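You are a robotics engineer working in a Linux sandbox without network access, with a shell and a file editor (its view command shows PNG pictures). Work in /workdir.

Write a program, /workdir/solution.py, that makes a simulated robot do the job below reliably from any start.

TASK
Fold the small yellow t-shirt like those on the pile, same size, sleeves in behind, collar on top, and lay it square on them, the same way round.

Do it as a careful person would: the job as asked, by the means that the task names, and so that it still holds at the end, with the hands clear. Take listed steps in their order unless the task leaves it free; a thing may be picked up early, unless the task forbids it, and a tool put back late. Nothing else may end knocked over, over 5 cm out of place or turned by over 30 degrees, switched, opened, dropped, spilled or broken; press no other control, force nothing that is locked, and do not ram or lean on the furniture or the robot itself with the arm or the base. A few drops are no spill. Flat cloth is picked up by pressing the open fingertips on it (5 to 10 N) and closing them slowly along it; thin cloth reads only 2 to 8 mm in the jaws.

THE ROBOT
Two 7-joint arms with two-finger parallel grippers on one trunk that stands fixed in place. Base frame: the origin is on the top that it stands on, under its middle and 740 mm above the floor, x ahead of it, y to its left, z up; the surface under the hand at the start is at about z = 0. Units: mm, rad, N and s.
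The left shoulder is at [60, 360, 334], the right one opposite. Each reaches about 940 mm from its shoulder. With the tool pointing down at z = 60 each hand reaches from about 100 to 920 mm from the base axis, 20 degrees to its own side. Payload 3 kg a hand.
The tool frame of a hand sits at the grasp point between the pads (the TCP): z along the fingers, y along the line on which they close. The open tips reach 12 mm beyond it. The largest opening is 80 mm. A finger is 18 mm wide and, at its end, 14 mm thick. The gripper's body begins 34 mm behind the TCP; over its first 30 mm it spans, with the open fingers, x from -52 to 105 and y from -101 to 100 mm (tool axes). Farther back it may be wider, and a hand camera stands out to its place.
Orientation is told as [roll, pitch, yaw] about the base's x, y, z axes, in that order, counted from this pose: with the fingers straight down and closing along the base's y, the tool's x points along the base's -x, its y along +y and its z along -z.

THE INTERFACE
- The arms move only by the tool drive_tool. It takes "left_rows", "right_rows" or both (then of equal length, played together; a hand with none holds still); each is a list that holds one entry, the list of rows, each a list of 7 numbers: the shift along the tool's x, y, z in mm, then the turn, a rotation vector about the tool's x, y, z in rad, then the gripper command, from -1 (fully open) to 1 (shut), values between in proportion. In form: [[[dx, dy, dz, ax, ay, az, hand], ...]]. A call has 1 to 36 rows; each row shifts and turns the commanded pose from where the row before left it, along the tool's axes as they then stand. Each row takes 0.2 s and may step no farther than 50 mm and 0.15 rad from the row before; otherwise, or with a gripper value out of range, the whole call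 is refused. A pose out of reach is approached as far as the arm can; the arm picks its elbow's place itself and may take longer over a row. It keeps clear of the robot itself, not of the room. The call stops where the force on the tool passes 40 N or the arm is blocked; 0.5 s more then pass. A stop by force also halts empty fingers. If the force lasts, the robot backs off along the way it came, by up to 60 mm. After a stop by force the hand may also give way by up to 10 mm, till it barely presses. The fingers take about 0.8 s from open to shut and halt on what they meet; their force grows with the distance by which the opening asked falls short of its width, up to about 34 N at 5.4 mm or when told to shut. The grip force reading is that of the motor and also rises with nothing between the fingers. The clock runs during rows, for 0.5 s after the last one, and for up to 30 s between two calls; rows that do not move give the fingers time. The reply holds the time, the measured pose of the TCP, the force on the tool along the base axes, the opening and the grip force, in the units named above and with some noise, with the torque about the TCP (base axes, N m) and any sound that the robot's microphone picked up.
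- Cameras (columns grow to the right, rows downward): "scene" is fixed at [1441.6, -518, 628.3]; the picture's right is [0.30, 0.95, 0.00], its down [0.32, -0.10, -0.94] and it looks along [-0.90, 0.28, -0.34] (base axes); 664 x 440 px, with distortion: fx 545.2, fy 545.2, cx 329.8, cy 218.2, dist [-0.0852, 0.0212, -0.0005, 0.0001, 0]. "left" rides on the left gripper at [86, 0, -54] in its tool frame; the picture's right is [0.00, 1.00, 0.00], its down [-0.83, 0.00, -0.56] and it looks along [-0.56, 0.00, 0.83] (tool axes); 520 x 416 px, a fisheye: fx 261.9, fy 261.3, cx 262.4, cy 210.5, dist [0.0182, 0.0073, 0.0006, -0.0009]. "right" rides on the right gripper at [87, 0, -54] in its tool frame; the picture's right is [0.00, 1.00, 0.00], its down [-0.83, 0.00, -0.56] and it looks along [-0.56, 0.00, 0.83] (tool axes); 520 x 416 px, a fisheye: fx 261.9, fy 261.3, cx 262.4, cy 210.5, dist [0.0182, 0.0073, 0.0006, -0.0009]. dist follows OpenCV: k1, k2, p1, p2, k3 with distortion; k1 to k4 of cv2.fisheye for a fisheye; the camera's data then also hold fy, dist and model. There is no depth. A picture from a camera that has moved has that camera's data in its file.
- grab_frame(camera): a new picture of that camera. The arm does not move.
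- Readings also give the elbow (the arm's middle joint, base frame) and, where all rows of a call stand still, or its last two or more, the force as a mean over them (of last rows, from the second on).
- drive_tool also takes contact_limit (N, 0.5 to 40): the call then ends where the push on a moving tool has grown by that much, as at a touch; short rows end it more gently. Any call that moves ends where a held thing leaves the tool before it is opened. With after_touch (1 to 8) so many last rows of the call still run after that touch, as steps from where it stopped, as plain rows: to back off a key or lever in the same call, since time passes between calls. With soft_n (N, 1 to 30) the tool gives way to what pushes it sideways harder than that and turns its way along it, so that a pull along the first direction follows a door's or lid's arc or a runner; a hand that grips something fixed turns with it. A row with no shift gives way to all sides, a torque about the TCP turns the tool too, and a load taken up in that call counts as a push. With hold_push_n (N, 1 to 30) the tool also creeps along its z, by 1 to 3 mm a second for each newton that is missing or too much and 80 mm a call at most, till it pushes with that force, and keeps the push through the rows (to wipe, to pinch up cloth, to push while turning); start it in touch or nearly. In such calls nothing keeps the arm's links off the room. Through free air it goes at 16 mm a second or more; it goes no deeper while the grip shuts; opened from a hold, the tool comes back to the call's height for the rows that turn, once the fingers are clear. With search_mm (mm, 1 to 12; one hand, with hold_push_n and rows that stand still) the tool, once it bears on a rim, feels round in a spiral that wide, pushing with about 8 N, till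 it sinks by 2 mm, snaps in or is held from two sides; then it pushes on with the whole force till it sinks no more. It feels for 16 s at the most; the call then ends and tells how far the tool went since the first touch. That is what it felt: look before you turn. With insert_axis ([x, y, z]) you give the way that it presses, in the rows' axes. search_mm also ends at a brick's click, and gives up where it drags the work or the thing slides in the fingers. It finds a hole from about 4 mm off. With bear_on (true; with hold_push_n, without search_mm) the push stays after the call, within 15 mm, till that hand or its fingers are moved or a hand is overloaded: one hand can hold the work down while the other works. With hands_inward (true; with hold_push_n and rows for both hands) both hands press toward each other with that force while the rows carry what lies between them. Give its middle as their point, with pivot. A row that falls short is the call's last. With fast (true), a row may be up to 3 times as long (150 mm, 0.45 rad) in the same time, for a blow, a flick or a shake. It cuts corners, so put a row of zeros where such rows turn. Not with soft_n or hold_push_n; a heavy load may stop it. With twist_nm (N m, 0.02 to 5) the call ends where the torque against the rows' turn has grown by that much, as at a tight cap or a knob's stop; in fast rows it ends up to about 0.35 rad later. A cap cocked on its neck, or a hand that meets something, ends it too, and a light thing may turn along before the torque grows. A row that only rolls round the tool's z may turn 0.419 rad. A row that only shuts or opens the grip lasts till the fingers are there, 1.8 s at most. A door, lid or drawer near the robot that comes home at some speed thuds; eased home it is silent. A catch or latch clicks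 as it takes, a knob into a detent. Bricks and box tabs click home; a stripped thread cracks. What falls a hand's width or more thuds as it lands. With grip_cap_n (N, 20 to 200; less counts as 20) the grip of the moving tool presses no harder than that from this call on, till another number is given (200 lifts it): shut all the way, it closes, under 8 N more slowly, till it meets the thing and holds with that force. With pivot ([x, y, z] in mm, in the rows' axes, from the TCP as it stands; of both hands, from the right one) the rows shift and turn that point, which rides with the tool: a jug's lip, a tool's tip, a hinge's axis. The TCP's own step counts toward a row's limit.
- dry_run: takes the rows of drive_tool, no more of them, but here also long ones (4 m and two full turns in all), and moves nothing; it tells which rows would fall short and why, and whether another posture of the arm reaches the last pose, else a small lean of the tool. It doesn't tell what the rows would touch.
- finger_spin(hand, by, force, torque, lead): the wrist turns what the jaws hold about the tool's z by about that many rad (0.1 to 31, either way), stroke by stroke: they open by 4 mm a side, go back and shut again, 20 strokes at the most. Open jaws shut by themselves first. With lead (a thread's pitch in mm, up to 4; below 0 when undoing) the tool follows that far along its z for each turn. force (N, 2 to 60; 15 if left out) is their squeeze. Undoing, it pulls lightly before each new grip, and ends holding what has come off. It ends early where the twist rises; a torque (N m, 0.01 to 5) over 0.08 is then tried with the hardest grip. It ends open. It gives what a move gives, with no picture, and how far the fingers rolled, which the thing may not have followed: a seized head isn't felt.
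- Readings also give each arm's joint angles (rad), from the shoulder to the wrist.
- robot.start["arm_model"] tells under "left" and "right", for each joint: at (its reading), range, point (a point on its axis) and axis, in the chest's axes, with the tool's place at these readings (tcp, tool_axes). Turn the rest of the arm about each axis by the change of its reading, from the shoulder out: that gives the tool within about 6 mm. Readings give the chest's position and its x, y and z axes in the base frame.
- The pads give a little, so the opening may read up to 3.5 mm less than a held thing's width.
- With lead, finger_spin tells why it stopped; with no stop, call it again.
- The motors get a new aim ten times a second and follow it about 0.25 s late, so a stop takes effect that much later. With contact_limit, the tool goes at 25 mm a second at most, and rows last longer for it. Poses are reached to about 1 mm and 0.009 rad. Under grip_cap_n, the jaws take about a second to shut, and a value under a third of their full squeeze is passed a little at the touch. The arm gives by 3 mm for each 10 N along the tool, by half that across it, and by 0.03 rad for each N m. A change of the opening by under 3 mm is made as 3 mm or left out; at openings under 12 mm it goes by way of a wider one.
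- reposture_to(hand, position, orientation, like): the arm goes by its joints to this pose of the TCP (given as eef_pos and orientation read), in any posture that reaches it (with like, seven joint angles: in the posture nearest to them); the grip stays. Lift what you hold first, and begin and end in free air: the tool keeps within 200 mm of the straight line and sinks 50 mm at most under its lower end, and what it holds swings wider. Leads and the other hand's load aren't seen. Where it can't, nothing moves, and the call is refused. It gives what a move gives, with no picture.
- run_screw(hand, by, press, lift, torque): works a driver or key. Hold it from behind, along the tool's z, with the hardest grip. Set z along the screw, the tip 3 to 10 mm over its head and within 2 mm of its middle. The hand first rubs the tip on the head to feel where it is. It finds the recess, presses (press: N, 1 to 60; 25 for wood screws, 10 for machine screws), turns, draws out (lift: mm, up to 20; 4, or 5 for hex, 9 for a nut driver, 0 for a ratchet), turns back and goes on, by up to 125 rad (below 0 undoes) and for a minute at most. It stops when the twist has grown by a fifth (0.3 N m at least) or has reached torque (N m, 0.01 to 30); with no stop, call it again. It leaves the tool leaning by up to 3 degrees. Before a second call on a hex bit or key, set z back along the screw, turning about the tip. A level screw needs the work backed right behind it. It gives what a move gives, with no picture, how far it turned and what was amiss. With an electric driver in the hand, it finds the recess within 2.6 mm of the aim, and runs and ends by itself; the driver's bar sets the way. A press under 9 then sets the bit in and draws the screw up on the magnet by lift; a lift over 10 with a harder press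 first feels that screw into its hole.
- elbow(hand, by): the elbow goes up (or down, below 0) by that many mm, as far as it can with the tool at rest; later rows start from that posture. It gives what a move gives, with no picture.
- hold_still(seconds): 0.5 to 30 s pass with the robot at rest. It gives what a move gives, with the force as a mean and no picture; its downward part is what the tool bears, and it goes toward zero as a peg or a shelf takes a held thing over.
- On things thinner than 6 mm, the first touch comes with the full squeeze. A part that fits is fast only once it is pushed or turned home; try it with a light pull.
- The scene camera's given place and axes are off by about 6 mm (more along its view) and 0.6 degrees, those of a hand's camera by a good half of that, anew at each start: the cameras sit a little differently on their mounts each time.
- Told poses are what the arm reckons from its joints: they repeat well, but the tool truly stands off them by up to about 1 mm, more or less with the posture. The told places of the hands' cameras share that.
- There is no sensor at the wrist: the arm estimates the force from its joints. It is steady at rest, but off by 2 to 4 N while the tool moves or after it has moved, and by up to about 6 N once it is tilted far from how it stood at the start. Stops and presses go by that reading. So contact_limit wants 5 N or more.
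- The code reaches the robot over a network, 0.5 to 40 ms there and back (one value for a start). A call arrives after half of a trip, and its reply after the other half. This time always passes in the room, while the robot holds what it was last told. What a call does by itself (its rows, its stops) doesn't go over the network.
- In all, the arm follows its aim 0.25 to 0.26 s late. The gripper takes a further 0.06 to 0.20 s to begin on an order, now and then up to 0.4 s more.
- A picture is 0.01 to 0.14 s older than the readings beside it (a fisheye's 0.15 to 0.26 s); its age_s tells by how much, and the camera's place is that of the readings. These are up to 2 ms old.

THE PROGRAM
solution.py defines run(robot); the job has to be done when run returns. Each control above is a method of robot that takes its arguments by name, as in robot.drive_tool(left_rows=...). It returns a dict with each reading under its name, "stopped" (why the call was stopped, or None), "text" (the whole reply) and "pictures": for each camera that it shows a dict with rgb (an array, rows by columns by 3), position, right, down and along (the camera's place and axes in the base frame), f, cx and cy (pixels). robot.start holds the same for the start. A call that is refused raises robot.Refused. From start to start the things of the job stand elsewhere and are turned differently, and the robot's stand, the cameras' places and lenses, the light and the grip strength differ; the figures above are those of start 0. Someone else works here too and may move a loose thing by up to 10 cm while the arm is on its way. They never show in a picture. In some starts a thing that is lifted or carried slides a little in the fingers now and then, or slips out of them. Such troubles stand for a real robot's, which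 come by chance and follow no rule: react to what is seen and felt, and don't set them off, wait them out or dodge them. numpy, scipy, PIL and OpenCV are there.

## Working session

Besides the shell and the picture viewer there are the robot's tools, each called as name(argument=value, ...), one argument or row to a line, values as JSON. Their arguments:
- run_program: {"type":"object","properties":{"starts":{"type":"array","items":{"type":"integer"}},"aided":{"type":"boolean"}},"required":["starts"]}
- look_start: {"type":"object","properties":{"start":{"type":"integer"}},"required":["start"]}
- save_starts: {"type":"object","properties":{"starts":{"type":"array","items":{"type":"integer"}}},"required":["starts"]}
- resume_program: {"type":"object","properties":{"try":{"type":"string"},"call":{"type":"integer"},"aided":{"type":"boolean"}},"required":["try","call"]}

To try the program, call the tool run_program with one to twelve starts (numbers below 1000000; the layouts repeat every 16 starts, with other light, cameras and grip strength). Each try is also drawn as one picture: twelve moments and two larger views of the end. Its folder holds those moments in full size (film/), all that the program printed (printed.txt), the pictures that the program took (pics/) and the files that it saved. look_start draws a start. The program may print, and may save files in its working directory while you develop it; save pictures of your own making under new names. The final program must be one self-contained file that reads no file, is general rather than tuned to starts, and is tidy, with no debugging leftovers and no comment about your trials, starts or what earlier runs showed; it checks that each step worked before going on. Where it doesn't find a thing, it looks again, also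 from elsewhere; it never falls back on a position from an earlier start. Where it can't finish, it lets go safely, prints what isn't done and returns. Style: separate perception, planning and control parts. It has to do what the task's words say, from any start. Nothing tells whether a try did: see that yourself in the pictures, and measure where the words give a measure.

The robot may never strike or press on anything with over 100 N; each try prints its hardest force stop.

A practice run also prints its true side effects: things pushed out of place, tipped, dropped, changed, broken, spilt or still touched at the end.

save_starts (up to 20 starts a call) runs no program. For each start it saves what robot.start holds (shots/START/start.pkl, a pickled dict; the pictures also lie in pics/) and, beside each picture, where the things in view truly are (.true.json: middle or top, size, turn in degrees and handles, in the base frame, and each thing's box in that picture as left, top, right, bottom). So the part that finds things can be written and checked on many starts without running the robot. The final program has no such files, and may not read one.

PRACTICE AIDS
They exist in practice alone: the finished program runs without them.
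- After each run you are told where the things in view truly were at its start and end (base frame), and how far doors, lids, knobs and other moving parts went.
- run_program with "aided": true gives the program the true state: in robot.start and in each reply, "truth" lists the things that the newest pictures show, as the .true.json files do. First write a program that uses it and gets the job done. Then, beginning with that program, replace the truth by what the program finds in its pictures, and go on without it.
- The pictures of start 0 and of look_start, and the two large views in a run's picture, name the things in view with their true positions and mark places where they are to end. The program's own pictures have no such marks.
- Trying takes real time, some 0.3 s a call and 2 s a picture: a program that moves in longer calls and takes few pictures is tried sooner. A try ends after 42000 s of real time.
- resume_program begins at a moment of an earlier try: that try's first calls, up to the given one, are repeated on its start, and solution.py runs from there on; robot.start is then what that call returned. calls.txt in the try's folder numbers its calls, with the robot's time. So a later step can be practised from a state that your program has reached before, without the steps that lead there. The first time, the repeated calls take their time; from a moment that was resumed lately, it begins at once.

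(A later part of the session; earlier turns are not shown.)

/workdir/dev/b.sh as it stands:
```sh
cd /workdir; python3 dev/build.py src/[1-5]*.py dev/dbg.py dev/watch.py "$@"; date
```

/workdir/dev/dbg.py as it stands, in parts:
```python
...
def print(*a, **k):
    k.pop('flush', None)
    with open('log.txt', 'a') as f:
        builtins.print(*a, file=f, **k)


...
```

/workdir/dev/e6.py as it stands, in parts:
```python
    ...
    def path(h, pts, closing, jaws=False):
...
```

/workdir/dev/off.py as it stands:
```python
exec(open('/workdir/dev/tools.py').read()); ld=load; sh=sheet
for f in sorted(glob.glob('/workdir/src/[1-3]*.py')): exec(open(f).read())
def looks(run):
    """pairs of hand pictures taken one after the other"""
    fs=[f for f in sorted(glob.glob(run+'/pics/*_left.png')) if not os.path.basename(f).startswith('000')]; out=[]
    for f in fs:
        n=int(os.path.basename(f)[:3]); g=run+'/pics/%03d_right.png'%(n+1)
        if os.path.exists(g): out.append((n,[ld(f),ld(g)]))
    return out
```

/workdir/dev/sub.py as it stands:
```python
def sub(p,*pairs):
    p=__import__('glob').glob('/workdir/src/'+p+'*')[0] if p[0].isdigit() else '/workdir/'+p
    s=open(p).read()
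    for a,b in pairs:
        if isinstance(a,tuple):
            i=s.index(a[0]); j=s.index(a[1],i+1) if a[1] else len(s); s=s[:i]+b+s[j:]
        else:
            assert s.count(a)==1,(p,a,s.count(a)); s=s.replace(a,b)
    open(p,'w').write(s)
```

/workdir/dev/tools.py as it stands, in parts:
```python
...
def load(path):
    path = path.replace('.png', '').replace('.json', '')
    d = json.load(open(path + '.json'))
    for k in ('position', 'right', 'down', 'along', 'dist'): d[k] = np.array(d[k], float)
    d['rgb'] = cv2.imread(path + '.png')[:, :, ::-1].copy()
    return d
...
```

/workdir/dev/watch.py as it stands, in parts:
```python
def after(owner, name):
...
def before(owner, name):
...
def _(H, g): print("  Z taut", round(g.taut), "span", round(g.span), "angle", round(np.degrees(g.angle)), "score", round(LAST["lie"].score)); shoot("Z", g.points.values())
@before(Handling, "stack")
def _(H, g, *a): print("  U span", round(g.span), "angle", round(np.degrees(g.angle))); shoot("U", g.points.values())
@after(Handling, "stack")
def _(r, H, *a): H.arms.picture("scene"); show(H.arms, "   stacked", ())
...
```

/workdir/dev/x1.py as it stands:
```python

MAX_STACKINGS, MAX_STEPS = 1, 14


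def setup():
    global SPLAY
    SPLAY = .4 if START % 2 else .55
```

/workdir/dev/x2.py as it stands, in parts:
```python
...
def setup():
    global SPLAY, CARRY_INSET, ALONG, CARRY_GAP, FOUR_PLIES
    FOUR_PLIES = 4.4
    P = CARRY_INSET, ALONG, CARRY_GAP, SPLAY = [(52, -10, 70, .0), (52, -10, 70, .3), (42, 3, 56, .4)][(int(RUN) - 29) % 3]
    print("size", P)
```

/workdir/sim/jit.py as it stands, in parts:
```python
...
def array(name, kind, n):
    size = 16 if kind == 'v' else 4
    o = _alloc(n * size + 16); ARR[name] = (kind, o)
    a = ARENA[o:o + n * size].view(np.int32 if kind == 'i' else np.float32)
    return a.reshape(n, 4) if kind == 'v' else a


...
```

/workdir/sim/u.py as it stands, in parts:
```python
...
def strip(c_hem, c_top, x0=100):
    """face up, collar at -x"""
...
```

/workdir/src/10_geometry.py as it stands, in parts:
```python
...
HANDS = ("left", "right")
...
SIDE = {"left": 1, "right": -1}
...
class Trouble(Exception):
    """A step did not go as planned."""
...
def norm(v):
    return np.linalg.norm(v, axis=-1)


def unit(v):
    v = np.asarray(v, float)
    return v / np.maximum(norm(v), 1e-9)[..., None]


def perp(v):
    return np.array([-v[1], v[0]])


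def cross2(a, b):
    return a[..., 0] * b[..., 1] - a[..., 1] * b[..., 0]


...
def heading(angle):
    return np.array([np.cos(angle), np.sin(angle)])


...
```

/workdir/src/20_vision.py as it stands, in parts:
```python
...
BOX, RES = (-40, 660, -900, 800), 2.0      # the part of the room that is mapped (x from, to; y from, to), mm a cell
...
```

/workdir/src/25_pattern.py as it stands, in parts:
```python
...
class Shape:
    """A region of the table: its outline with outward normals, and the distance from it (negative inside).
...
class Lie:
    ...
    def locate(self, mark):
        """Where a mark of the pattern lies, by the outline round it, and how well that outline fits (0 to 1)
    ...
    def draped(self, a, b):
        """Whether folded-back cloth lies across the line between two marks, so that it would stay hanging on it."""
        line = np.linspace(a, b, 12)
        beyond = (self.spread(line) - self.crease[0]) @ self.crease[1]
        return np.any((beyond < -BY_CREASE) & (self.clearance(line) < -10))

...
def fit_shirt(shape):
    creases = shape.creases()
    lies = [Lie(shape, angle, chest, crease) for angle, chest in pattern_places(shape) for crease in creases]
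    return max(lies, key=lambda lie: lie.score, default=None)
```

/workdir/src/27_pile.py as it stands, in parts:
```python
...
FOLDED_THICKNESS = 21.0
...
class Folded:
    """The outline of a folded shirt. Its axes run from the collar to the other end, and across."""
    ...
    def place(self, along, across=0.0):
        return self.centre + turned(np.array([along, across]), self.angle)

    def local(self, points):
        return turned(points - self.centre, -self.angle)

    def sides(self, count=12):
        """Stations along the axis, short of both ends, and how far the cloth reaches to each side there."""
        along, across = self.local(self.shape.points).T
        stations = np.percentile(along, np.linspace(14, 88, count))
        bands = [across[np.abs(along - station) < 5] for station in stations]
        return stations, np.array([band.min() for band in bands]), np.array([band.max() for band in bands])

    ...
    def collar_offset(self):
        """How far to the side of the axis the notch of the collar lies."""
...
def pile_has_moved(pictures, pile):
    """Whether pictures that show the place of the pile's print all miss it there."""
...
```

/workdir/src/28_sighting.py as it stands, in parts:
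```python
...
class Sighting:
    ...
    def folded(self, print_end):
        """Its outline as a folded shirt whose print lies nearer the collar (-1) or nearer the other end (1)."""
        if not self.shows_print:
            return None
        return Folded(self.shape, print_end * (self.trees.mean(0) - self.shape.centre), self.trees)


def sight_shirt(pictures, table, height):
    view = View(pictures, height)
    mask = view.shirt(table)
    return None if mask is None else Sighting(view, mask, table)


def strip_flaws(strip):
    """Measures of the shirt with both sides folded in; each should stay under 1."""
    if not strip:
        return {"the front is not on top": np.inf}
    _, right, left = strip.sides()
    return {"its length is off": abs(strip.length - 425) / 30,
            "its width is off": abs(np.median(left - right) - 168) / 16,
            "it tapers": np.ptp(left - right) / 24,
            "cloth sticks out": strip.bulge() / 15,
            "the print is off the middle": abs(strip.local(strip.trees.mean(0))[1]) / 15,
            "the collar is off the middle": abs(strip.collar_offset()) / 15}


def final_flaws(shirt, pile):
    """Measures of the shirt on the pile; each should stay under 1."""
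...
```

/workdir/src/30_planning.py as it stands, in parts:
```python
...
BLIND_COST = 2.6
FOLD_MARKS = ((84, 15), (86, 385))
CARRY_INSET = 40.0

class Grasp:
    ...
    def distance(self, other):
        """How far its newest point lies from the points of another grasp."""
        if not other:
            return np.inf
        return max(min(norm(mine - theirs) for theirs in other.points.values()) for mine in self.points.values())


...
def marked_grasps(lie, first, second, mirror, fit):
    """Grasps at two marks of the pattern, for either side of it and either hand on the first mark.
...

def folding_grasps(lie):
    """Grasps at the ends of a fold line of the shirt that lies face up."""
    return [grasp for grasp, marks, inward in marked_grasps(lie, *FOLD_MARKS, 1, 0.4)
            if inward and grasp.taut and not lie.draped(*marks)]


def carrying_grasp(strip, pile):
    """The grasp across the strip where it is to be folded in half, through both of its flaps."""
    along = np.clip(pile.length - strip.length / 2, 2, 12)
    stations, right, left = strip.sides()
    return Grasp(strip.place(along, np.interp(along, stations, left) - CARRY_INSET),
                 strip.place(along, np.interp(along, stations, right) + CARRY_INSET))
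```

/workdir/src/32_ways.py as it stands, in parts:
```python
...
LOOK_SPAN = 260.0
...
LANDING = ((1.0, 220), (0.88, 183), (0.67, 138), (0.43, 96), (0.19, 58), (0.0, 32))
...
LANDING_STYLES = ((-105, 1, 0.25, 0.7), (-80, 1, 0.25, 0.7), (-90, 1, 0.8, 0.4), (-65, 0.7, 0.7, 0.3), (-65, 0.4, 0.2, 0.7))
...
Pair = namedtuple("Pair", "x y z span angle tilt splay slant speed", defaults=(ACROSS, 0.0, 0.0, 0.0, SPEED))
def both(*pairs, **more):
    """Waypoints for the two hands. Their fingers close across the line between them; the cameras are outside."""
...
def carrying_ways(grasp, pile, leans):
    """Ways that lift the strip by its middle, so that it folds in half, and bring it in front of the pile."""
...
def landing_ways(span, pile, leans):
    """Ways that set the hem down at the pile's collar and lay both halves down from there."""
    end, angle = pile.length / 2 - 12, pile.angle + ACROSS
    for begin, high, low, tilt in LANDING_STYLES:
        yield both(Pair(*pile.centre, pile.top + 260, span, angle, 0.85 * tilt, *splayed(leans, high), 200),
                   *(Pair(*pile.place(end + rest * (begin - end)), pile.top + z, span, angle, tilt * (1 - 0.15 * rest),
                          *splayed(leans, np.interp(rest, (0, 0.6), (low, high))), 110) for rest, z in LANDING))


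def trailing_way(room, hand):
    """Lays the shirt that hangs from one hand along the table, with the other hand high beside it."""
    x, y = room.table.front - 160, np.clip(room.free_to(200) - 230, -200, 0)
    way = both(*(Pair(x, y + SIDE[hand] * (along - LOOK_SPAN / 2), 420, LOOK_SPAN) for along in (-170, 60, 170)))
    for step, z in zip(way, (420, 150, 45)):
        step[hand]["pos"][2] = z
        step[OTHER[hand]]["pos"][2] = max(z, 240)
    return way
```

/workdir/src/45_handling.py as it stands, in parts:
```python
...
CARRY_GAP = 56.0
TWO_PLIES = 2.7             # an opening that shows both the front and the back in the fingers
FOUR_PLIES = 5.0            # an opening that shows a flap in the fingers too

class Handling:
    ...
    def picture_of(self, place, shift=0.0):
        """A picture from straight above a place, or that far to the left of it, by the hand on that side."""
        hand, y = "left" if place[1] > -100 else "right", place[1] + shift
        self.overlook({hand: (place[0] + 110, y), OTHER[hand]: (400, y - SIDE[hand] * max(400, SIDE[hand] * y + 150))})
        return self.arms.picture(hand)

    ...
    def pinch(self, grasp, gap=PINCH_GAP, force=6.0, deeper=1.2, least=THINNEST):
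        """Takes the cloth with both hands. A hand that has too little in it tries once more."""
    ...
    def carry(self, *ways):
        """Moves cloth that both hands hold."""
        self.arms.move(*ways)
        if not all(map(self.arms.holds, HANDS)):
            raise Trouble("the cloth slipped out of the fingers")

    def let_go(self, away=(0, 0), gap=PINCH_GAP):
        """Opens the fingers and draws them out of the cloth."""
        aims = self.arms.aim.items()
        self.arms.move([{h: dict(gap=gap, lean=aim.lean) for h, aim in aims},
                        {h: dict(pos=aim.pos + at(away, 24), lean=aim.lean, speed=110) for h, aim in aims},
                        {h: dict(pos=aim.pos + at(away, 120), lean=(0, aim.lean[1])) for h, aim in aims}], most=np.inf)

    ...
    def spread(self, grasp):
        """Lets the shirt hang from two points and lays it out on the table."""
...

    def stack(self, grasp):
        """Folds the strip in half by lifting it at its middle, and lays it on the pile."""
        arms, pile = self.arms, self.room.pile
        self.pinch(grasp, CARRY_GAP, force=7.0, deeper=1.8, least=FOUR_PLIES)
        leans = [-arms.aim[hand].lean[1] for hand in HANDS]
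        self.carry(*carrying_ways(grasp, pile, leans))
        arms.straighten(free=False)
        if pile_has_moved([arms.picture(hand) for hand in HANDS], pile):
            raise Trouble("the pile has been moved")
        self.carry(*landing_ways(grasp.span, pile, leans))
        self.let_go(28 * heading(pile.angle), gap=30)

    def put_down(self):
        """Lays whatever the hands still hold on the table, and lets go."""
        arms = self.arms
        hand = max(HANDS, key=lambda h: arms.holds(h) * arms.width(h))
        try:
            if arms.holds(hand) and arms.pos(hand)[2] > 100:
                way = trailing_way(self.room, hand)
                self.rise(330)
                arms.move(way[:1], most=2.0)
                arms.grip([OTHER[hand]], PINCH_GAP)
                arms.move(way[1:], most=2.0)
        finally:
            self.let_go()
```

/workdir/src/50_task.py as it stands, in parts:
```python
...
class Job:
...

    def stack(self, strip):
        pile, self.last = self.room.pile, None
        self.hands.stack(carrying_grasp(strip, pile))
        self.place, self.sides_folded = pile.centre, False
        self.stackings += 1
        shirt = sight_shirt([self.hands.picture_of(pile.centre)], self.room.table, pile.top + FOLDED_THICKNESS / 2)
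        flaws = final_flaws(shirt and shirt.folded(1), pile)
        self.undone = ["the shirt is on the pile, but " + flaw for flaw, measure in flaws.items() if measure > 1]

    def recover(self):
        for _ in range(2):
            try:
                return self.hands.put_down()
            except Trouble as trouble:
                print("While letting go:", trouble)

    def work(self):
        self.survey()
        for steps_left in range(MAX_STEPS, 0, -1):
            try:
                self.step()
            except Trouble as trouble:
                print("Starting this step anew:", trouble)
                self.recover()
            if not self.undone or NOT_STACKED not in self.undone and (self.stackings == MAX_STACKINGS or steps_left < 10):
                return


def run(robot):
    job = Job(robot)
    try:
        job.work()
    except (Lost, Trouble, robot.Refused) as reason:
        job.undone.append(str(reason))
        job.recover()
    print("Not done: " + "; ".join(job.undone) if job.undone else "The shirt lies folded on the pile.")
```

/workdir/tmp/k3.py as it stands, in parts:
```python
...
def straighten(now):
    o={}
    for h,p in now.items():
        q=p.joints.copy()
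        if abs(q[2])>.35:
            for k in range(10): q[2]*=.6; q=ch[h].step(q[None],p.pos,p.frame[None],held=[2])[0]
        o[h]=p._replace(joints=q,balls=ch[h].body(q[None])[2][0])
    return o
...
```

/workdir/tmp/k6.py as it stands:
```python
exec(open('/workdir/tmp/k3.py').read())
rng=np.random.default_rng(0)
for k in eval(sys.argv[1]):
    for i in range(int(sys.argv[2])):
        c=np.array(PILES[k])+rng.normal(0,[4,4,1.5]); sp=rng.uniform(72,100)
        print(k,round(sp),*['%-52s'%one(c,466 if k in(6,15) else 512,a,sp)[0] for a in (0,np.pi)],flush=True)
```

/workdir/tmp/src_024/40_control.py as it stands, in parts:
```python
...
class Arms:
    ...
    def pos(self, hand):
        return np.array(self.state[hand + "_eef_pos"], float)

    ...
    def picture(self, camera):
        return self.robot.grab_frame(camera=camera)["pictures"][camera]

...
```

```bash
cd /workdir && cat > tmp/s.py <<'E'
exec(open('/workdir/dev/off.py').read())
import sys
for d in sorted(sum([glob.glob('/workdir/runs/%s*'%r) for r in sys.argv[1].split(',')],[])):
    for f in sorted(glob.glob(d+'/v*_Z_*.png')):
        n=int(os.path.basename(f)[1:3]); g=d+'/m%02d.npz'%(n+1)
        if not os.path.exists(g): continue
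        z=np.load(g); S=Shape(z['mask'],float(z['front'])); tr=z['trees']
        if len(tr)<300: print(d[-12:],n,'no print'); continue
        s=Folded(S,-(tr.mean(0)-S.centre),tr); st,r,l=s.sides(); sg=np.sign(s.place(0,1)[0]-s.centre[0])
        far,near=(l,-r) if sg>0 else (-r,l); p=s.local(tr.mean(0)); po=p[1]*sg; co=s.collar_offset()*sg
        print(d.split('/')[-1],n,os.path.basename(f)[6:9],'PQ'[int(sg>0)],'L',round(s.length),'w',(l-r)[[0,4,8,11]].round().astype(int),'print: far %d near %d'%(np.interp(p[0],st,far)-po,np.interp(p[0],st,near)+po),'collar: far %d near %d'%(far[0]-co,near[0]+co),'farx',round(s.place(0,sg*np.median(far))[0]-z['front']),'flaw %.2f'%max(strip_flaws(s).values()))
E
python3 tmp/s.py 025; sed -n 1,200p src/25_pattern.py
```

```text
025_start1 3 623 P L 439 w [160 150 146 150] print: far 59 near 90 collar: far 73 near 86 farx -45 flaw 1.12
025_start1 8 687 P L 436 w [160 154 158 160] print: far 62 near 91 collar: far 77 near 82 farx -43 flaw 0.75
025_start10 4 678 Q L 441 w [162 168 174 174] print: far 80 near 87 collar: far 82 near 79 farx -30 flaw 0.52
025_start11 5 626 P L 438 w [158 156 158 162] print: far 66 near 89 collar: far 89 near 68 farx -37 flaw 0.73
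025_start13 7 571 Q L 439 w [164 154 160 164] print: far 74 near 79 collar: far 67 near 96 farx -45 flaw 0.87
025_start15 10 544 P L 435 w [152 150 150 150] print: far 72 near 76 collar: far 69 near 82 farx -44 flaw 1.12
025_start2 6 712 P L 433 w [158 160 160 156] print: far 62 near 97 collar: far 81 near 76 farx -34 flaw 1.10
025_start2 10 707 P L 431 w [148 154 154 160] print: far 67 near 86 collar: far 80 near 67 farx -43 flaw 0.81
025_start3 6 607 P L 444 w [176 174 170 172] print: far 47 near 126 collar: far 65 near 110 farx -36 flaw 2.44
025_start3 13 686 P L 448 w [166 170 170 172] print: far 54 near 115 collar: far 62 near 103 farx -37 flaw 1.87
025_start5 5 561 Q L 431 w [162 164 170 174] print: far 75 near 87 collar: far 79 near 82 farx -39 flaw 0.74
025_start6 5 528 P L 438 w [170 170 172 172] print: far 78 near 91 collar: far 89 near 81 farx -36 flaw 0.44
025_start7 3 549 P L 440 w [160 156 158 162] print: far 72 near 83 collar: far 80 near 79 farx -36 flaw 0.62
025_start8 6 581 P L 440 w [152 152 152 156] print: far 63 near 88 collar: far 66 near 85 farx -37 flaw 1.00


# ---------------------------------------------------------------- perception: the shirt's pattern

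HALF_PATTERN = np.array([(0, 0), (155, 0), (152, 244), (188, 236), (239, 306), (148, 380), (62, 411), (51, 420),
                         (32, 408), (0, 403)], float)       # across from the middle line, up from the hem
PATTERN = np.vstack([HALF_PATTERN, HALF_PATTERN[-2:0:-1] * [-1, 1]])
CHEST = np.array([0.0, 220.0])
PRINT_MIDDLE, PRINT_REACH = np.array([0.0, 255.0]), 55.0
BY_CREASE = 24.0            # this near a crease, both layers can be pinched as one
SHIFTS = np.mgrid[-36:37:3, -36:37:3].reshape(2, -1).T.astype(float)


def mirrored(points, origin, normal):
    """Folds the points that lie beyond a line back over it."""
    return points - 2 * np.maximum((points - origin) @ normal, 0)[..., None] * normal


class Shape:
    """A region of the table: its outline with outward normals, and the distance from it (negative inside).
    Beyond x = front the region may go on unseen."""

    def __init__(self, mask, front=np.inf, origin=None, step=7.0):
        self.mask, self.front = mask, front
        self.origin = np.array([BOX[0], BOX[2]], float) if origin is None else origin
        ring = max(cv2.findContours(mask.astype(np.uint8), cv2.RETR_EXTERNAL, cv2.CHAIN_APPROX_NONE)[0], key=len)
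        ring = ndimage.gaussian_filter1d(ring[:, 0, ::-1] * RES + self.origin, 1.0, axis=0, mode="wrap")
        if cross2(ring, np.roll(ring, -1, 0)).sum() < 0:
            ring = ring[::-1]
        run = np.r_[0, np.cumsum(norm(np.roll(ring, -1, 0) - ring))]
        along = np.linspace(0, run[-1], max(int(run[-1] / step), 8), endpoint=False)
        self.edge = np.column_stack([np.interp(along, run[:-1], ring[:, k]) for k in (0, 1)])
        self.normals = turned(unit(np.roll(self.edge, -1, 0) - np.roll(self.edge, 1, 0)), -np.pi / 2)
        self.step = step
        outside, inside = (cv2.distanceTransform(m.astype(np.uint8), cv2.DIST_L2, 5) for m in (~mask, mask))
        self.field = RES * np.where(mask, 0.5 - inside, outside - 0.5)
        self.slope = unit(np.dstack(np.gradient(cv2.GaussianBlur(self.field, (0, 0), 2.0))))
        self.points = np.argwhere(mask) * RES + self.origin
        self.sparse = np.argwhere(mask[::7, ::7]) * 7 * RES + self.origin
        self.area = len(self.points) * RES ** 2
        self.centre = self.points.mean(0)

    def cells(self, points):
        cell = np.clip(np.round((points - self.origin) / RES).astype(int), 0, np.array(self.mask.shape) - 1)
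        return cell[..., 0], cell[..., 1]

    def distance(self, points):
        return self.field[self.cells(np.minimum(points, [self.front - 4, np.inf]))]

    def agreement(self, points, normals, slack=7.0):
        """How well each point, with its normal, lies on the outline (0 to 1)."""
        cells = self.cells(points)
        facing = np.clip(((self.slope[cells] * normals).sum(-1) - 0.8) / 0.15, 0, 1)
        return facing * np.exp(-(self.field[cells] / slack) ** 2) * (points[..., 0] < self.front - 6)

    def inward(self, point, reach=45.0):
        return unit(self.points[norm(self.points - point) < reach].mean(0) - point)

    def sharpness(self, reach=40.0):
        """For each point of the outline: 0 where it runs straight, towards 1 at a tip."""
        covered = (norm(self.edge[:, None] - self.points[::3]) < reach).sum(1) * 3 * RES ** 2
        return 1 - covered / (np.pi * reach ** 2 / 2)

    def creases(self, count=3):
        """The longest straight stretches of the hull, as (point, outward normal)."""
        hull = cv2.approxPolyDP(cv2.convexHull(self.edge.astype(np.float32)), 14, True)[:, 0].astype(float)
        sides = np.roll(hull, -1, 0) - hull
        lines = []
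        for k in np.argsort(-norm(sides) * (hull[:, 0] + sides[:, 0] / 2 < self.front - 10))[:count]:
            normal = unit(perp(sides[k]))
            normal *= np.sign(normal @ (hull[k] + sides[k] / 2 - self.centre))
            share = (self.edge - hull[k]) @ sides[k] / (sides[k] @ sides[k])
            depth = ((self.edge - hull[k]) @ normal)[(share > 0.1) & (share < 0.9) & (self.normals @ normal > 0.5)]
            lines.append((hull[k] + normal * (4 + (np.median(depth) if len(depth) else 0)), normal))
        return lines


def pattern_shape():
    origin = np.array([-400.0, -180.0])
    mask = np.zeros((400, 400), np.uint8)
    cv2.fillPoly(mask, [np.round((PATTERN - origin)[:, ::-1] / RES * 8).astype(np.int32)], 1, shift=3)
    return Shape(mask > 0, origin=origin)


SHIRT = pattern_shape()


class Lie:
    """How the shirt lies: the place of its pattern, and the line along which a part is folded back."""

    def __init__(self, shape, angle, chest, crease):
        self.shape, self.angle, self.chest, self.crease = shape, angle, chest, crease
        origin, normal = crease
        spread, normals = self.spread(SHIRT.edge), turned(SHIRT.normals, angle)
        self.beyond = (spread - origin) @ normal
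        flap = self.beyond > 0
        self.edge = mirrored(spread, origin, normal)
        self.normals = normals - 2 * (flap * (normals @ normal))[:, None] * normal
        self.seen = shape.agreement(self.edge, self.normals, np.where(flap, 12.0, 7.0)) * (np.abs(self.beyond) > 12)
        body = self.spread(SHIRT.sparse)
        self.flap_share = np.mean((body - origin) @ normal > 0)
        self.missing = np.clip((shape.distance(mirrored(body, origin, normal)) - 4) / 12, 0, 1).mean()
        extra = np.minimum(SHIRT.distance(self.pattern(shape.sparse)), SHIRT.distance(self.pattern(self.image(shape.sparse))))
        self.extra = np.clip((extra - 4) / 12, 0, 1).sum() / len(SHIRT.sparse)
        self.score = SHIRT.step * (self.seen * np.where(flap, 0.4, 1.0)).sum() - 1500 * self.missing - 5000 * self.extra

    def spread(self, pattern_points):
        return self.chest + turned(np.asarray(pattern_points, float) - CHEST, self.angle)

    def pattern(self, points):
        return CHEST + turned(points - self.chest, -self.angle)

    def image(self, points):
        origin, normal = self.crease
        return points - 2 * ((points - origin) @ normal)[..., None] * normal

    def clearance(self, pattern_points):
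        """How far points of the pattern lie from the cloth on the other side of the crease (negative: upon it)."""
        return SHIRT.distance(self.pattern(self.image(self.spread(pattern_points))))

    @lru_cache(maxsize=32)
    def locate(self, mark):
        """Where a mark of the pattern lies, by the outline round it, and how well that outline fits (0 to 1)
        in the direction where it fits worst. A mark that lies upon other cloth has no fit."""
        origin, normal = self.crease
        beyond = (self.spread(mark) - origin) @ normal
        place = mirrored(self.spread(mark), origin, normal)
        weights = np.exp(-(norm(SHIRT.edge - mark) / 90) ** 2)
        near = ((weights > 0.02) & ((self.beyond > 0) == (beyond > BY_CREASE)) & (self.clearance(SHIRT.edge) > -6)
                & (self.edge[:, 0] < self.shape.front - 10))
        free = 1.0 if abs(beyond) < BY_CREASE else min(self.clearance(mark) / BY_CREASE, 1.0)
        if weights[near].sum() < 7 or free <= 0:
            return place, 0.0
        weights, normals = weights[near] / weights[near].sum(), self.normals[near]
        angles = np.radians(np.arange(-20, 21, 4))[:, None, None]
        shares = weights * self.shape.agreement(place + SHIFTS[:, None] + turned(self.edge[near] - place, angles),
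                                                turned(normals, angles), 6.0)
        ratings = shares.sum(-1) - (norm(SHIFTS) / 100) ** 2 - 0.5 * angles[..., 0] ** 2
        best = np.unravel_index(np.argmax(ratings), ratings.shape)
        found, sought = (normals.T * w @ normals + 0.01 * np.eye(2) for w in (shares[best], weights))
        place = place + SHIFTS[best[1]]
        lack = max(self.shape.distance(place) + 11, 0)
        fit = free * np.linalg.eigvals(np.linalg.solve(sought, found)).real.min()
        return place - lack * self.shape.slope[self.shape.cells(place)] * (place[0] < self.shape.front - 15), fit * (lack < 25)

    def draped(self, a, b):
        """Whether folded-back cloth lies across the line between two marks, so that it would stay hanging on it."""
        line = np.linspace(a, b, 12)
        beyond = (self.spread(line) - self.crease[0]) @ self.crease[1]
        return np.any((beyond < -BY_CREASE) & (self.clearance(line) < -10))

    def face_up(self, trees):
        """Whether points of the print show where only the part that is not folded back can bear them."""
        here, there = ((np.abs(self.pattern(points) - PRINT_MIDDLE) < PRINT_REACH).all(-1)
                       for points in (trees, self.image(trees)))
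        return np.sum(here & ~there) * RES ** 2 >= 150


def pattern_places(shape, count=40):
    """Places of the pattern that share much of their outline with a shape: by votes, then refined."""
    angles, cell, size = np.radians(np.arange(0, 360, 5)), 10.0, 80
    votes = np.zeros((len(angles), size, size), np.float32)
    for k, angle in enumerate(angles):
        mine, theirs = np.nonzero((shape.normals @ turned(SHIRT.normals, angle).T > 0.95)
                                  & (shape.edge[:, :1] < shape.front - 6))
        shift = shape.edge[mine] - turned(SHIRT.edge - CHEST, angle)[theirs] - shape.centre
        index = np.clip(np.round(shift / cell).astype(int) + size // 2, 0, size - 1)
        votes[k] = np.bincount(index[:, 0] * size + index[:, 1], minlength=size * size).reshape(size, size)
    votes = ndimage.gaussian_filter(votes, (0.4, 0.7, 0.7), mode="wrap")
    peaks = np.argwhere((votes == ndimage.maximum_filter(votes, 3, mode="wrap")) & (votes > 2))
    peaks = peaks[np.argsort(-votes[tuple(peaks.T)])[:3 * count]]
    angle, chest = angles[peaks[:, 0]], shape.centre + (peaks[:, 1:] - size // 2) * cell
    for slack in (14.0, 12.0, 9.0, 7.0, 7.0):
        arm, normals = turned(SHIRT.edge - CHEST, angle[:, None]), turned(SHIRT.normals, angle[:, None])
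        weight = shape.agreement(chest[:, None] + arm, normals, slack)
        rows = np.dstack([normals, cross2(arm, normals) / 200])
        step = np.linalg.solve(np.einsum("nk,nki,nkj->nij", weight, rows, rows) + 0.3 * np.eye(3),
                               -np.einsum("nk,nki->ni", weight * shape.distance(chest[:, None] + arm), rows)[..., None])
        chest, angle = chest + step[:, :2, 0], angle + step[:, 2, 0] / 200
    covered = (shape.distance(chest[:, None] + turned(SHIRT.sparse - CHEST, angle[:, None])) < 4).mean(1)
    best = np.argsort(-(SHIRT.step * weight.sum(1) + 1000 * covered))[:count]
    return zip(angle[best], chest[best])


def fit_shirt(shape):
    creases = shape.creases()
    lies = [Lie(shape, angle, chest, crease) for angle, chest in pattern_places(shape) for crease in creases]
    return max(lies, key=lambda lie: lie.score, default=None)
```

```bash
cd /workdir && cat dev/v2.py; ls runs/025_start3/*.png | tr '\n' ' '; python3 - <<'E'
import cv2,glob,numpy as np
fs=[glob.glob('/workdir/runs/025_start3/v%02d*'%n)[0] for n in (6,7,13,14)]
ims=[cv2.imread(f)[20:300,170:470] for f in fs]
cv2.imwrite('/workdir/tmp/a.png',np.hstack(ims))
E
grep -A9 "Z taut" runs/025_start3/log.txt | cut -c1-200
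```

```text
import sys,glob,os,cv2,numpy as np
# usage: v2.py RUNDIRGLOB scale cols [first last]
fs=sum([sorted(glob.glob(d+'/v[0-9]*.png')) for g in sys.argv[1].split(',') for d in sorted(glob.glob(('/workdir/tmp/fake/' if g[0]=='f' else '/workdir/runs/')+g+'*'))],[])
sc=float(sys.argv[2]); cols=int(sys.argv[3]); lo,hi=(int(sys.argv[4]),int(sys.argv[5])) if len(sys.argv)>5 else (0,99); W=int(os.environ.get('W',280)); ims=[]
for f in fs:
    if not lo<=int(os.path.basename(f)[1:3])<=hi: continue
    im=cv2.imread(f); b,g,r=np.moveaxis(im.astype(float),2,0); m=((g-b)/(g+b+8)>.22)&(r>g); m[285:]=0
    c=int(np.clip(np.percentile(np.nonzero(m)[1],[1,99]).mean() if m.any() else 400,W//2,im.shape[1]-W//2))
    im=cv2.resize(im[65:290,c-W//2:c+W//2],None,fx=sc,fy=sc,interpolation=cv2.INTER_CUBIC if sc>1 else cv2.INTER_AREA)
    cv2.putText(im,f.split('/')[-2].replace('_start',':')+' '+os.path.basename(f)[1:-4],(3,13),0,.45,(0,0,255),1); ims.append(im)
ims+=[ims[0]*0]*(-len(ims)%cols)
cv2.imwrite('/workdir/tmp/a.png',np.vstack([np.hstack(ims[k:k+cols]) for k in range(0,len(ims),cols)]))
runs/025_start3/film.png runs/025_start3/v01_tips_-605.png runs/025_start3/v02_tips_-164.png runs/025_start3/v03_side_451.png runs/025_start3/v04_side_508.png runs/025_start3/v05_side_823.png runs/025_start3/v06_Z_607.png runs/025_start3/v07_tips_258.png runs/025_start3/v08_tips_308.png runs/025_start3/v09_side_244.png runs/025_start3/v10_side_227.png runs/025_start3/v11_tips_131.png runs/025_start3/v12_side_512.png runs/025_start3/v13_Z_686.png runs/025_start3/v14_tips_301.png   Z taut 370 span 358 angle 88 score 608
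   truth [[432, -145, 3], [183, -140, 8], [281, -481, 9], [515, -475, 7]] neck [271, -563, 2] open 0.83 top 25.0
   nip #71 t=157.6 real=1498 l: [365, -174, 15] F[-0.9, 1.9, 3.5] w3.9 r: [353, -531, 16] F[-1.4, 0.3, 5.8] w3.9
   let go #73 t=167.1 real=1606 l: [470, -37, 28] F[-2.5, -0.1, 1.5] w3.9 r: [470, -406, 27] F[1.1, 0.1, 1.5] w3.6
   pile [256. 116.] 30.4 229.0 188.0 35 true (261, 118, 115)
LOOK 7 #87 t=186.9 real=1631
   STRIP {'length': 0.63, 'width': 0.38, 'tapers': 0.25, 'sticks': 0.62, 'print': 2.44, 'collar': 1.47} (np.float64(444.0), np.float64(187.0), array([176., 172., 174., 172., 172.]), 'collar', np.float
   ~ plan 1.10 level r limit 10/18 [ 331. -416.   78.] [ 0.6 -0.1 -0.9  3.1 -0.3  0.2 -1.6]
   ~ plan 0.81 level r limit 9/16 [ 355. -432.   90.] [ 0.4 -0.1 -0.8  3.  -0.5  0.3 -1.5]
  spread tips 3.2 taut None span 417 angle 76 score 259
--
  Z taut 370 span 361 angle 85 score 687
   truth [[431, -160, 2], [181, -142, 8], [282, -476, 14], [507, -491, 5]] neck [261, -568, 2] open 0.82 top 25.0
   nip #155 t=349.1 real=2451 l: [375, -187, 15] F[-2.2, 1.3, 2.3] w3.9 r: [342, -544, 16] F[-1.4, -0.8, 8.9] w3.6
   let go #157 t=358.6 real=2513 l: [470, -33, 28] F[-2.1, -0.9, 0.9] w3.9 r: [470, -402, 28] F[-0.5, 0.2, 3.2] w3.6
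   pile [257. 115.] 28.2 226.0 186.0 33 true (261, 118, 115)
LOOK 14 #171 t=377.4 real=2533
   STRIP {'length': 0.78, 'width': 0.01, 'tapers': 0.25, 'sticks': 0.3, 'print': 1.87, 'collar': 1.4} (np.float64(448.0), np.float64(175.0), array([166., 168., 168., 170., 172.]), 'collar', np.float64
   ~ plan 1.03 level r limit 9/20 [ 330. -416.  114.] [ 0.3 -0.3 -0.5  3.  -0.8  0.5 -1.1]
   ~ plan 0.97 level r limit 10/20 [ 330. -416.  102.] [ 0.2 -0.2 -0.5  3.  -0.9  0.5 -1. ]
  spread tips 3.1 taut None span 376 angle 95 score 302
```

View /workdir/tmp/a.png

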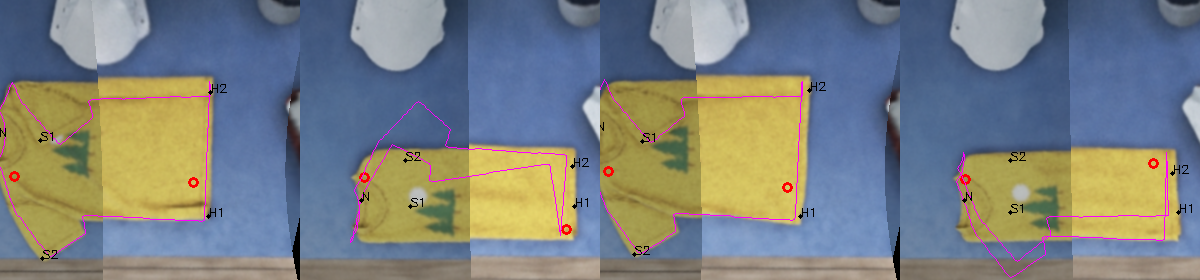

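```bash
cd /workdir && cat > tmp/s.py <<'E'
exec(open('/workdir/dev/off.py').read())
import sys,re
for d in sorted(sum([glob.glob('/workdir/runs/%s*'%r) for r in sys.argv[1].split(',')],[])):
    log=open(d+'/log.txt').read().split('  Z taut')[1:]
    for f,lg in zip(sorted(glob.glob(d+'/v*_Z_*.png')),log):
        n=int(os.path.basename(f)[1:3]); g=d+'/m%02d.npz'%(n+1)
        m=re.search(r'nip.*l: \[(\S+), (\S+), .*r: \[(\S+), (\S+), ',lg)
        if not os.path.exists(g) or not m or 'STRIP' not in lg.split('LOOK')[1][:80]: continue
        pl,pr=np.array(m.groups(),float).reshape(2,2); t0=np.load(d+'/m%02d.npz'%n)['trees']; dist=(t0-pr)@unit(perp(pl-pr))
        neck=np.array(re.search(r'neck \[(\S+), (\S+),',lg).groups(),float); dn=(neck-pr)@unit(perp(pl-pr))
        z=np.load(g); S=Shape(z['mask'],float(z['front'])); tr=z['trees']
        if len(tr)<300: print(d[-12:],n,'no print'); continue
        s=Folded(S,-(tr.mean(0)-S.centre),tr); st,r,l=s.sides(); sg=np.sign(s.place(0,1)[0]-s.centre[0])
        far,near=(l,-r) if sg>0 else (-r,l); p=s.local(tr.mean(0)); e=np.percentile(s.local(tr)[:,1]*sg,[2,98]); po=e.mean(); co=s.collar_offset()*sg
        print(d.split('/')[-1].replace('_start',':'),n,os.path.basename(f)[6:9],'PQ'[int(sg>0)],'before: area %d edge %d neck %d |'%(4*len(t0),np.percentile(dist,2),dn),'w',(l-r)[[0,4,8,11]].round().astype(int),'print(%d,%+d): far %d near %d'%(np.ptp(e),p[1]-po*sg,np.interp(p[0],st,far)-po,np.interp(p[0],st,near)+po),'collar: %d %d'%(far[0]-co,near[0]+co),'farx',round(s.place(0,sg*np.median(far))[0]-z['front']),'flaw %.2f'%max(strip_flaws(s).values()))
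E
python3 tmp/s.py 025
```

```text
025:1 3 623 P before: area 2320 edge 27 neck 83 | w [160 150 146 150] print(78,-3): far 62 near 87 collar: 73 86 farx -45 flaw 1.12
025:1 8 687 P before: area 2124 edge 38 neck 84 | w [160 154 158 160] print(75,-1): far 64 near 89 collar: 77 82 farx -43 flaw 0.75
025:10 4 678 Q before: area 2364 edge 36 neck 93 | w [162 168 174 174] print(79,-1): far 78 near 88 collar: 82 79 farx -30 flaw 0.52
025:11 5 626 P before: area 2568 edge 34 neck 88 | w [158 156 158 162] print(76,-3): far 69 near 86 collar: 89 68 farx -37 flaw 0.73
025:13 7 571 Q before: area 376 edge 33 neck 78 | w [164 154 160 164] print(72,+0): far 74 near 80 collar: 67 96 farx -45 flaw 0.87
025:15 10 544 P before: area 2404 edge 47 neck 85 | w [152 150 150 150] print(76,-2): far 75 near 74 collar: 69 82 farx -44 flaw 1.12
025:2 6 712 P before: area 2692 edge 26 neck 87 | w [158 160 160 156] print(77,-2): far 65 near 95 collar: 81 76 farx -34 flaw 1.10
025:2 10 707 P before: area 1996 edge 25 neck 87 | w [148 154 154 160] print(74,-1): far 69 near 85 collar: 80 67 farx -43 flaw 0.81
025:3 6 607 P before: area 2796 edge 13 neck 80 | w [176 174 170 172] print(77,-2): far 49 near 124 collar: 65 110 farx -36 flaw 2.44
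025:3 13 686 P before: area 2924 edge 18 neck 78 | w [166 170 170 172] print(74,-2): far 57 near 112 collar: 62 103 farx -37 flaw 1.87
025:5 5 561 Q before: area 2156 edge 33 neck 88 | w [162 164 170 174] print(74,+0): far 74 near 88 collar: 79 82 farx -39 flaw 0.74
025:6 5 528 P before: area 2320 edge 46 neck 85 | w [170 170 172 172] print(76,-3): far 81 near 87 collar: 89 81 farx -36 flaw 0.44
025:7 3 549 P before: area 2668 edge 38 neck 90 | w [160 156 158 162] print(79,-3): far 76 near 79 collar: 80 79 farx -36 flaw 0.62
025:8 6 581 P before: area 1964 edge 26 neck 83 | w [152 152 152 156] print(76,-4): far 67 near 84 collar: 66 85 farx -37 flaw 1.00
```

```bash
cd /workdir && python3 - <<'E'
exec(open('dev/sub.py').read())
sub('30',('FOLD_MARKS = ((84, 15), (86, 385))\n','''FOLD_MARKS = np.array([(92, 15), (93, 383)])
FOLD_OUTWARD = np.array([(1.2, 0), (0.8, -0.3)])    # how those marks move along the hem and the shoulder
FOLD_TO_PRINT = 43.0
'''),
(('def folding_grasps(lie):','def carrying_grasp'),'''def folding_grasps(lie, trees):
    """Grasps at the ends of a fold line of the shirt that lies face up.
    A pleat shifts the shirt's outline, so the line is corrected by its distance from the print."""
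    def grasps_at(outward):
        return {np.sign(marks[0, 0]): grasp
                for grasp, marks, inward in marked_grasps(lie, *FOLD_MARKS + outward * FOLD_OUTWARD, 1, 0.4)
                if inward and grasp.taut and not lie.draped(*marks)}

    for side, grasp in grasps_at(0).items():
        gap = np.percentile(np.abs(cross2(heading(grasp.angle), trees - grasp.centre)), 2)
        yield grasps_at(np.clip(0.75 * (FOLD_TO_PRINT - gap), -5, 18)).get(side, grasp)


'''))
sub('28',('abs(np.median(left - right) - 168) / 16','abs(np.median(left - right) - 163) / 16'),('strip.length - 425','strip.length - 434'),
('abs(strip.local(strip.trees.mean(0))[1]) / 15','abs(np.percentile(strip.local(strip.trees)[:, 1], (2, 98)).mean()) / 14'))
sub('32',('''    for begin, high, low, tilt in LANDING_STYLES:
''','''    for arc, (begin, high, low, tilt) in product((LANDING, LANDING[:-1]), LANDING_STYLES):
'''),('for rest, z in LANDING))','for rest, z in arc))'),
('''lay both halves down from there."""''','''lay both halves down from there.
    The later ones, for an arm at the end of its reach, leave the fold to sink the last bit by itself."""'''),
('def trailing_way(room, hand):','def trailing_way(room, hand, span):'),
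('''    way = both(*(Pair(x, y + SIDE[hand] * (along - LOOK_SPAN / 2), 420, LOOK_SPAN) for along in (-170, 60, 170)))''',
'''    way = both(*(Pair(x, y + SIDE[hand] * (along - apart / 2), 420, apart)
                 for along, apart in ((-170, min(span, LOOK_SPAN)), (60, LOOK_SPAN), (170, LOOK_SPAN))))'''))
sub('45',('FOUR_PLIES = 5.0','FOUR_PLIES = 4.4'),('trailing_way(self.room, hand)','trailing_way(self.room, hand, norm(arms.pos("left") - arms.pos("right")))'),
(('    def stack(self, grasp):','    def put_down'),'''    def fold_in_half(self, grasp):
        """Lifts the strip by its middle and brings it in front of the pile. Gives the leans with which it was pinched."""
        arms, pile = self.arms, self.room.pile
        self.pinch(grasp, CARRY_GAP, force=7.0, deeper=1.8, least=FOUR_PLIES)
        leans = [-arms.aim[hand].lean[1] for hand in HANDS]
        self.carry(*carrying_ways(grasp, pile, leans))
        arms.straighten(free=False)
        if pile_has_moved([arms.picture(hand) for hand in HANDS], pile):
            raise Trouble("the pile has been moved")
        return leans

    def lay_on_pile(self, span, leans):
        self.carry(*landing_ways(span, self.room.pile, leans))
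        self.let_go(28 * heading(self.room.pile.angle), gap=30)

'''))
sub('50',('folding_grasps(lie)','folding_grasps(lie, shirt.trees)'),
(('    def stack(self, strip):','    def work'),'''    def stack(self, strip):
        grasp, self.last = carrying_grasp(strip, self.room.pile), None
        leans = self.hands.fold_in_half(grasp)
        try:
            self.hands.lay_on_pile(grasp.span, leans)
        except Trouble as trouble:
            self.recover(trouble)
        self.sides_folded = False
        self.inspect_pile()

    def inspect_pile(self):
        pile = self.room.pile
        shirt = sight_shirt([self.hands.picture_of(pile.centre)], self.room.table, pile.top + FOLDED_THICKNESS / 2)
        if shirt and pile.distance(shirt.shape.centre) < 0:
            self.place = pile.centre
            self.stackings += 1
            flaws = final_flaws(shirt.folded(1), pile)
            self.undone = ["the shirt is on the pile, but " + flaw for flaw, measure in flaws.items() if measure > 1]

    def recover(self, trouble):
        for _ in range(2):
            print("Letting go because", trouble)
            try:
                return self.hands.put_down()
            except Trouble as further:
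                trouble = further

'''),('''                print("Starting this step anew:", trouble)
                self.recover()''','''                self.recover(trouble)'''),('job.recover()','job.recover(reason)'))
sub('dev/watch.py',('@before(Handling, "stack")','@before(Handling, "fold_in_half")'),('@after(Handling, "stack")','@after(Handling, "lay_on_pile")'))
open('dev/x1.py','w').write('\nMAX_STACKINGS, MAX_STEPS = 1, 16\n')
E
python3 tmp/k3.py | tail -1; python3 tmp/k6.py "[15]" 8; cat dev/f.sh dev/lg.py
```

```text
15 (238, 542, 98) 0.6 | 1 0.9 r-miss | 6 0.8  [0.1 0.2]            0.7 | 0 0.6  | 6 0.7  [-0.3  0.1]               
15 72 1.0 | 2 0.8  | 6 0.8  [-0.1  0.1]                    0.9 | 0 0.8  | 7 0.9 r-trunk@13/32 [-0.2  0.1]      
15 92 0.5 | 1 1.0 r-stretch | 6 0.7  [0.1 0.1]             0.6 | 0 0.6  | 6 0.7  [-0.2  0. ]                   
15 72 1.0 | 2 0.6  | 6 0.8  [-0.1  0.1]                    0.7 | 1 0.8  | 6 0.7  [-0.2  0.1]                   
15 77 0.8 | 2 0.7  | 6 0.9  [-0.1  0.1]                    0.8 | 1 0.7  | 6 0.8  [-0.2  0.1]                   
15 84 0.7 | 2 0.9 r-stretch | 6 0.8  [-0.1  0.1]           0.7 | 2 0.6  | 6 0.7  [-0.2  0. ]                   
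15 90 0.6 | 2 1.0 r-stretch | 6 0.8  [-0.1  0.2]           0.4 | 2 0.6  | 6 0.7  [-0.2 -0. ]                   
15 99 0.4 | 2 0.7  | 6 0.7  [-0.1  0.1]                    0.5 | 1 0.6  | 6 0.7  [-0.2 -0. ]                   
15 83 0.8 | 3 0.9 r-stretch | 6 0.8  [-0.3  0.1]           0.6 | 0 0.6  | 6 0.8  [-0.3  0. ]                   
# usage: f.sh SEED START START [pre]
cd /workdir/sim; export OMP_NUM_THREADS=1 OPENBLAS_NUM_THREADS=1
LAYERS=1 timeout 560 python3 try.py $2 $1 $4 > ../tmp/o1 2>&1 &
LAYERS=1 timeout 560 python3 try.py $3 $1 $4 > ../tmp/o2 2>&1; wait; tail -12 ../tmp/o1; tail -12 ../tmp/o2
import sys,glob,re
for d in sum([sorted(glob.glob(('/workdir/tmp/fake/' if g[0]=='f' else '/workdir/runs/')+g+('' if 'start' in g else '*')),key=lambda d:int(d.split('start')[1])) for g in sys.argv[1].split(',')],[]):
    o=[]; brief=len(sys.argv)>2
    for l in open(d+'/log.txt'):
        w='/'.join(re.findall(r' w([\d.]+)',l)); t=l.split()
        if not t: continue
        if t[0]=='LOOK': n=t[1]; T=t[3]
        elif t[0]=='spread': o.append(' %s:%s'%(n,t[1])+('' if brief else '(%s)'%t[2]))
        elif t[0] in 'ZU': o.append(' %s:%s'%(n,t[0]))
        elif t[0]=='nip' and not brief: o.append(' '+w)
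        elif t[0]=='putdown' and not brief: o.append(' '+w+' '+(t[2] if t[2][0]!='#' else ''))
        elif t[0]=='Starting': o.append(' <SLIP>' if 'slipped' in l or 'left the' in l else ' <%s>'%l[25:60].strip())
        elif t[0] in('STRIP','FINAL'):
            v=eval(l[l.index('{'):l.index('}')+1],{'inf':9}); k=max(v,key=v.get); o.append(' %s %s %.2f'%(t[0],k,v[k])+('' if brief or t[0]=='FINAL' else re.sub(r"np.float\d+|array|[()',]|\.0?\b|\.(?=\W)",'',l[l.index('}')+1:]).rstrip().replace('  ',' ')))
        elif t[0] in('size','!!','While') or t[0]=='pile' and not brief: o.append(' {'+' '.join(t)[:125].replace('. ',' ')+'}')
        elif t[0] in('Not','The'): o.append(' => '+l.strip()[:9]+' '+T)
    print(d.split('/')[-1].replace('_start',':'),''.join(o))
```

```bash
cd /workdir && sed -i "s/elif t\[0\]=='Starting'/elif t[0]=='Letting'/; s/l\[25:60\]/l[19:60]/" dev/lg.py && bash dev/b.sh dev/x1.py && bash dev/f.sh 1 15 3 2>&1 | cut -c1-180 | grep -v "^   ~" | tail -24
```

```text
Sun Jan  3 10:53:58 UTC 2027
Not done: the shirt does not lie folded on the pile real 37
calls 202 time 374 real 37
Not done: the shirt does not lie folded on the pile real 38
calls 216 time 366 real 38
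```

```bash
cd /workdir && cat > tmp/s2.py <<'E'
exec(open('/workdir/dev/off.py').read())
import sys
for f in sorted(glob.glob('/workdir/runs/%s*/v*_Z_*.png'%sys.argv[1])):
    n=int(os.path.basename(f)[1:3]); z=np.load(os.path.dirname(f)+'/m%02d.npz'%n); S=Shape(z['mask'],float(z['front'])); L=fit_shirt(S); tr=z['trees']
    print(f[14:-4],[(g.points['left'].round().tolist(),g.points['right'].round().tolist(),round(g.taut),round(np.percentile(np.abs(cross2(heading(g.angle), tr - g.centre)), 2))) for g in folding_grasps(L,tr)])
E
python3 tmp/s2.py 025; python3 dev/lg.py fake_start15,fake_start3 b 2>&1 | cut -c1-600; ls tmp/fake | tail -3
```

```text
025_start1/v03_Z_623 [([379.0, 190.0], [392.0, -178.0], 369, 41)]
025_start1/v08_Z_687 [([114.0, 82.0], [480.0, 88.0], 370, 58), ([479.0, -100.0], [116.0, -93.0], 369, 44)]
025_start10/v04_Z_678 [([382.0, -157.0], [370.0, -525.0], 368, 43)]
025_start11/v05_Z_626 [([385.0, 185.0], [385.0, -195.0], 380, 43)]
025_start13/v07_Z_571 [([321.0, 190.0], [374.0, -184.0], 378, 41)]
025_start15/v10_Z_544 [([354.0, 193.0], [329.0, -191.0], 385, 49)]
025_start15/v14_Z_585 [([341.0, 188.0], [353.0, -191.0], 379, 42)]
025_start2/v06_Z_712 [([392.0, -156.0], [373.0, -531.0], 375, 40)]
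025_start2/v10_Z_707 [([394.0, -164.0], [375.0, -538.0], 375, 40)]
025_start3/v06_Z_607 [([395.0, -175.0], [376.0, -525.0], 363, 39)]
025_start3/v13_Z_686 []
025_start5/v05_Z_561 [([400.0, 34.0], [458.0, -323.0], 368, 43)]
025_start6/v05_Z_528 [([324.0, 195.0], [347.0, -191.0], 387, 49)]
025_start7/v03_Z_549 [([316.0, -107.0], [476.0, -432.0], 369, 44)]
025_start8/v06_Z_581 [([188.0, -513.0], [230.0, -144.0], 372, 70)]
f2_start8
f3_start0
f3_start11
```

```bash
cd /workdir && cat > tmp/s3.py <<'E'
exec(open('/workdir/dev/off.py').read())
import sys
ims=[]
for f in sorted(glob.glob('/workdir/runs/%s*/v*_Z_*.png'%sys.argv[1])):
    n=int(os.path.basename(f)[1:3]); z=np.load(os.path.dirname(f)+'/m%02d.npz'%n); S=Shape(z['mask'],float(z['front'])); L=fit_shirt(S); tr=z['trees']
    sd=np.sign(L.spread((100,220))[0]-L.chest[0])
    print(f[14:-4],[round(L.locate((sd*a,b))[1],2) for a,b in ((84,15),(92,15),(112,15),(75,389),(86,385),(93,383),(106,378))])
    im=cv2.imread(f); c=((L.spread((0,380))-[BOX[0],BOX[2]])/2).astype(int); ims.append(cv2.resize(im[c[0]-40:c[0]+130,c[1]-70:c[1]+70],None,fx=1.2,fy=1.2))
cv2.imwrite('/workdir/tmp/a.png',np.vstack([np.hstack(ims[:7]),np.hstack(ims[-7:])]))
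E
python3 tmp/s3.py 025
```

```text
025_start1/v03_Z_623 [np.float64(0.73), np.float64(0.74), np.float64(0.73), np.float64(0.75), np.float64(0.71), np.float64(0.68), np.float64(0.6)]
025_start1/v08_Z_687 [np.float64(0.92), np.float64(0.92), np.float64(0.92), np.float64(0.6), np.float64(0.5), np.float64(0.45), np.float64(0.36)]
025_start10/v04_Z_678 [np.float64(0.89), np.float64(0.9), np.float64(0.87), np.float64(0.8), np.float64(0.75), np.float64(0.71), np.float64(0.63)]
025_start11/v05_Z_626 [np.float64(0.81), np.float64(0.78), np.float64(0.81), np.float64(0.67), np.float64(0.56), np.float64(0.57), np.float64(0.64)]
025_start13/v07_Z_571 [np.float64(0.86), np.float64(0.87), np.float64(0.87), np.float64(0.69), np.float64(0.61), np.float64(0.6), np.float64(0.18)]
025_start15/v10_Z_544 [np.float64(0.89), np.float64(0.9), np.float64(0.89), np.float64(0.88), np.float64(0.88), np.float64(0.88), np.float64(0.86)]
025_start15/v14_Z_585 [np.float64(0.96), np.float64(0.96), np.float64(0.96), np.float64(0.76), np.float64(0.72), np.float64(0.71), np.float64(0.65)]
025_start2/v06_Z_712 [np.float64(0.92), np.float64(0.92), np.float64(0.92), np.float64(0.83), np.float64(0.75), np.float64(0.73), np.float64(0.7)]
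025_start2/v10_Z_707 [np.float64(0.91), np.float64(0.92), np.float64(0.94), np.float64(0.7), np.float64(0.66), np.float64(0.63), np.float64(0.22)]
025_start3/v06_Z_607 [np.float64(0.82), np.float64(0.79), np.float64(0.76), np.float64(0.73), np.float64(0.69), np.float64(0.65), np.float64(0.72)]
025_start3/v13_Z_686 [np.float64(0.87), np.float64(0.88), np.float64(0.88), np.float64(0.51), np.float64(0.48), np.float64(0.16), np.float64(0.18)]
025_start5/v05_Z_561 [np.float64(0.91), np.float64(0.91), np.float64(0.91), np.float64(0.82), np.float64(0.8), np.float64(0.77), np.float64(0.72)]
025_start6/v05_Z_528 [np.float64(0.89), np.float64(0.9), np.float64(0.92), np.float64(0.88), np.float64(0.85), np.float64(0.82), np.float64(0.77)]
025_start7/v03_Z_549 [np.float64(0.43), np.float64(0.43), np.float64(0.42), np.float64(0.92), np.float64(0.9), np.float64(0.88), np.float64(0.77)]
025_start8/v06_Z_581 [np.float64(0.88), np.float64(0.88), np.float64(0.88), np.float64(0.64), np.float64(0.57), np.float64(0.38), np.float64(0.44)]
```

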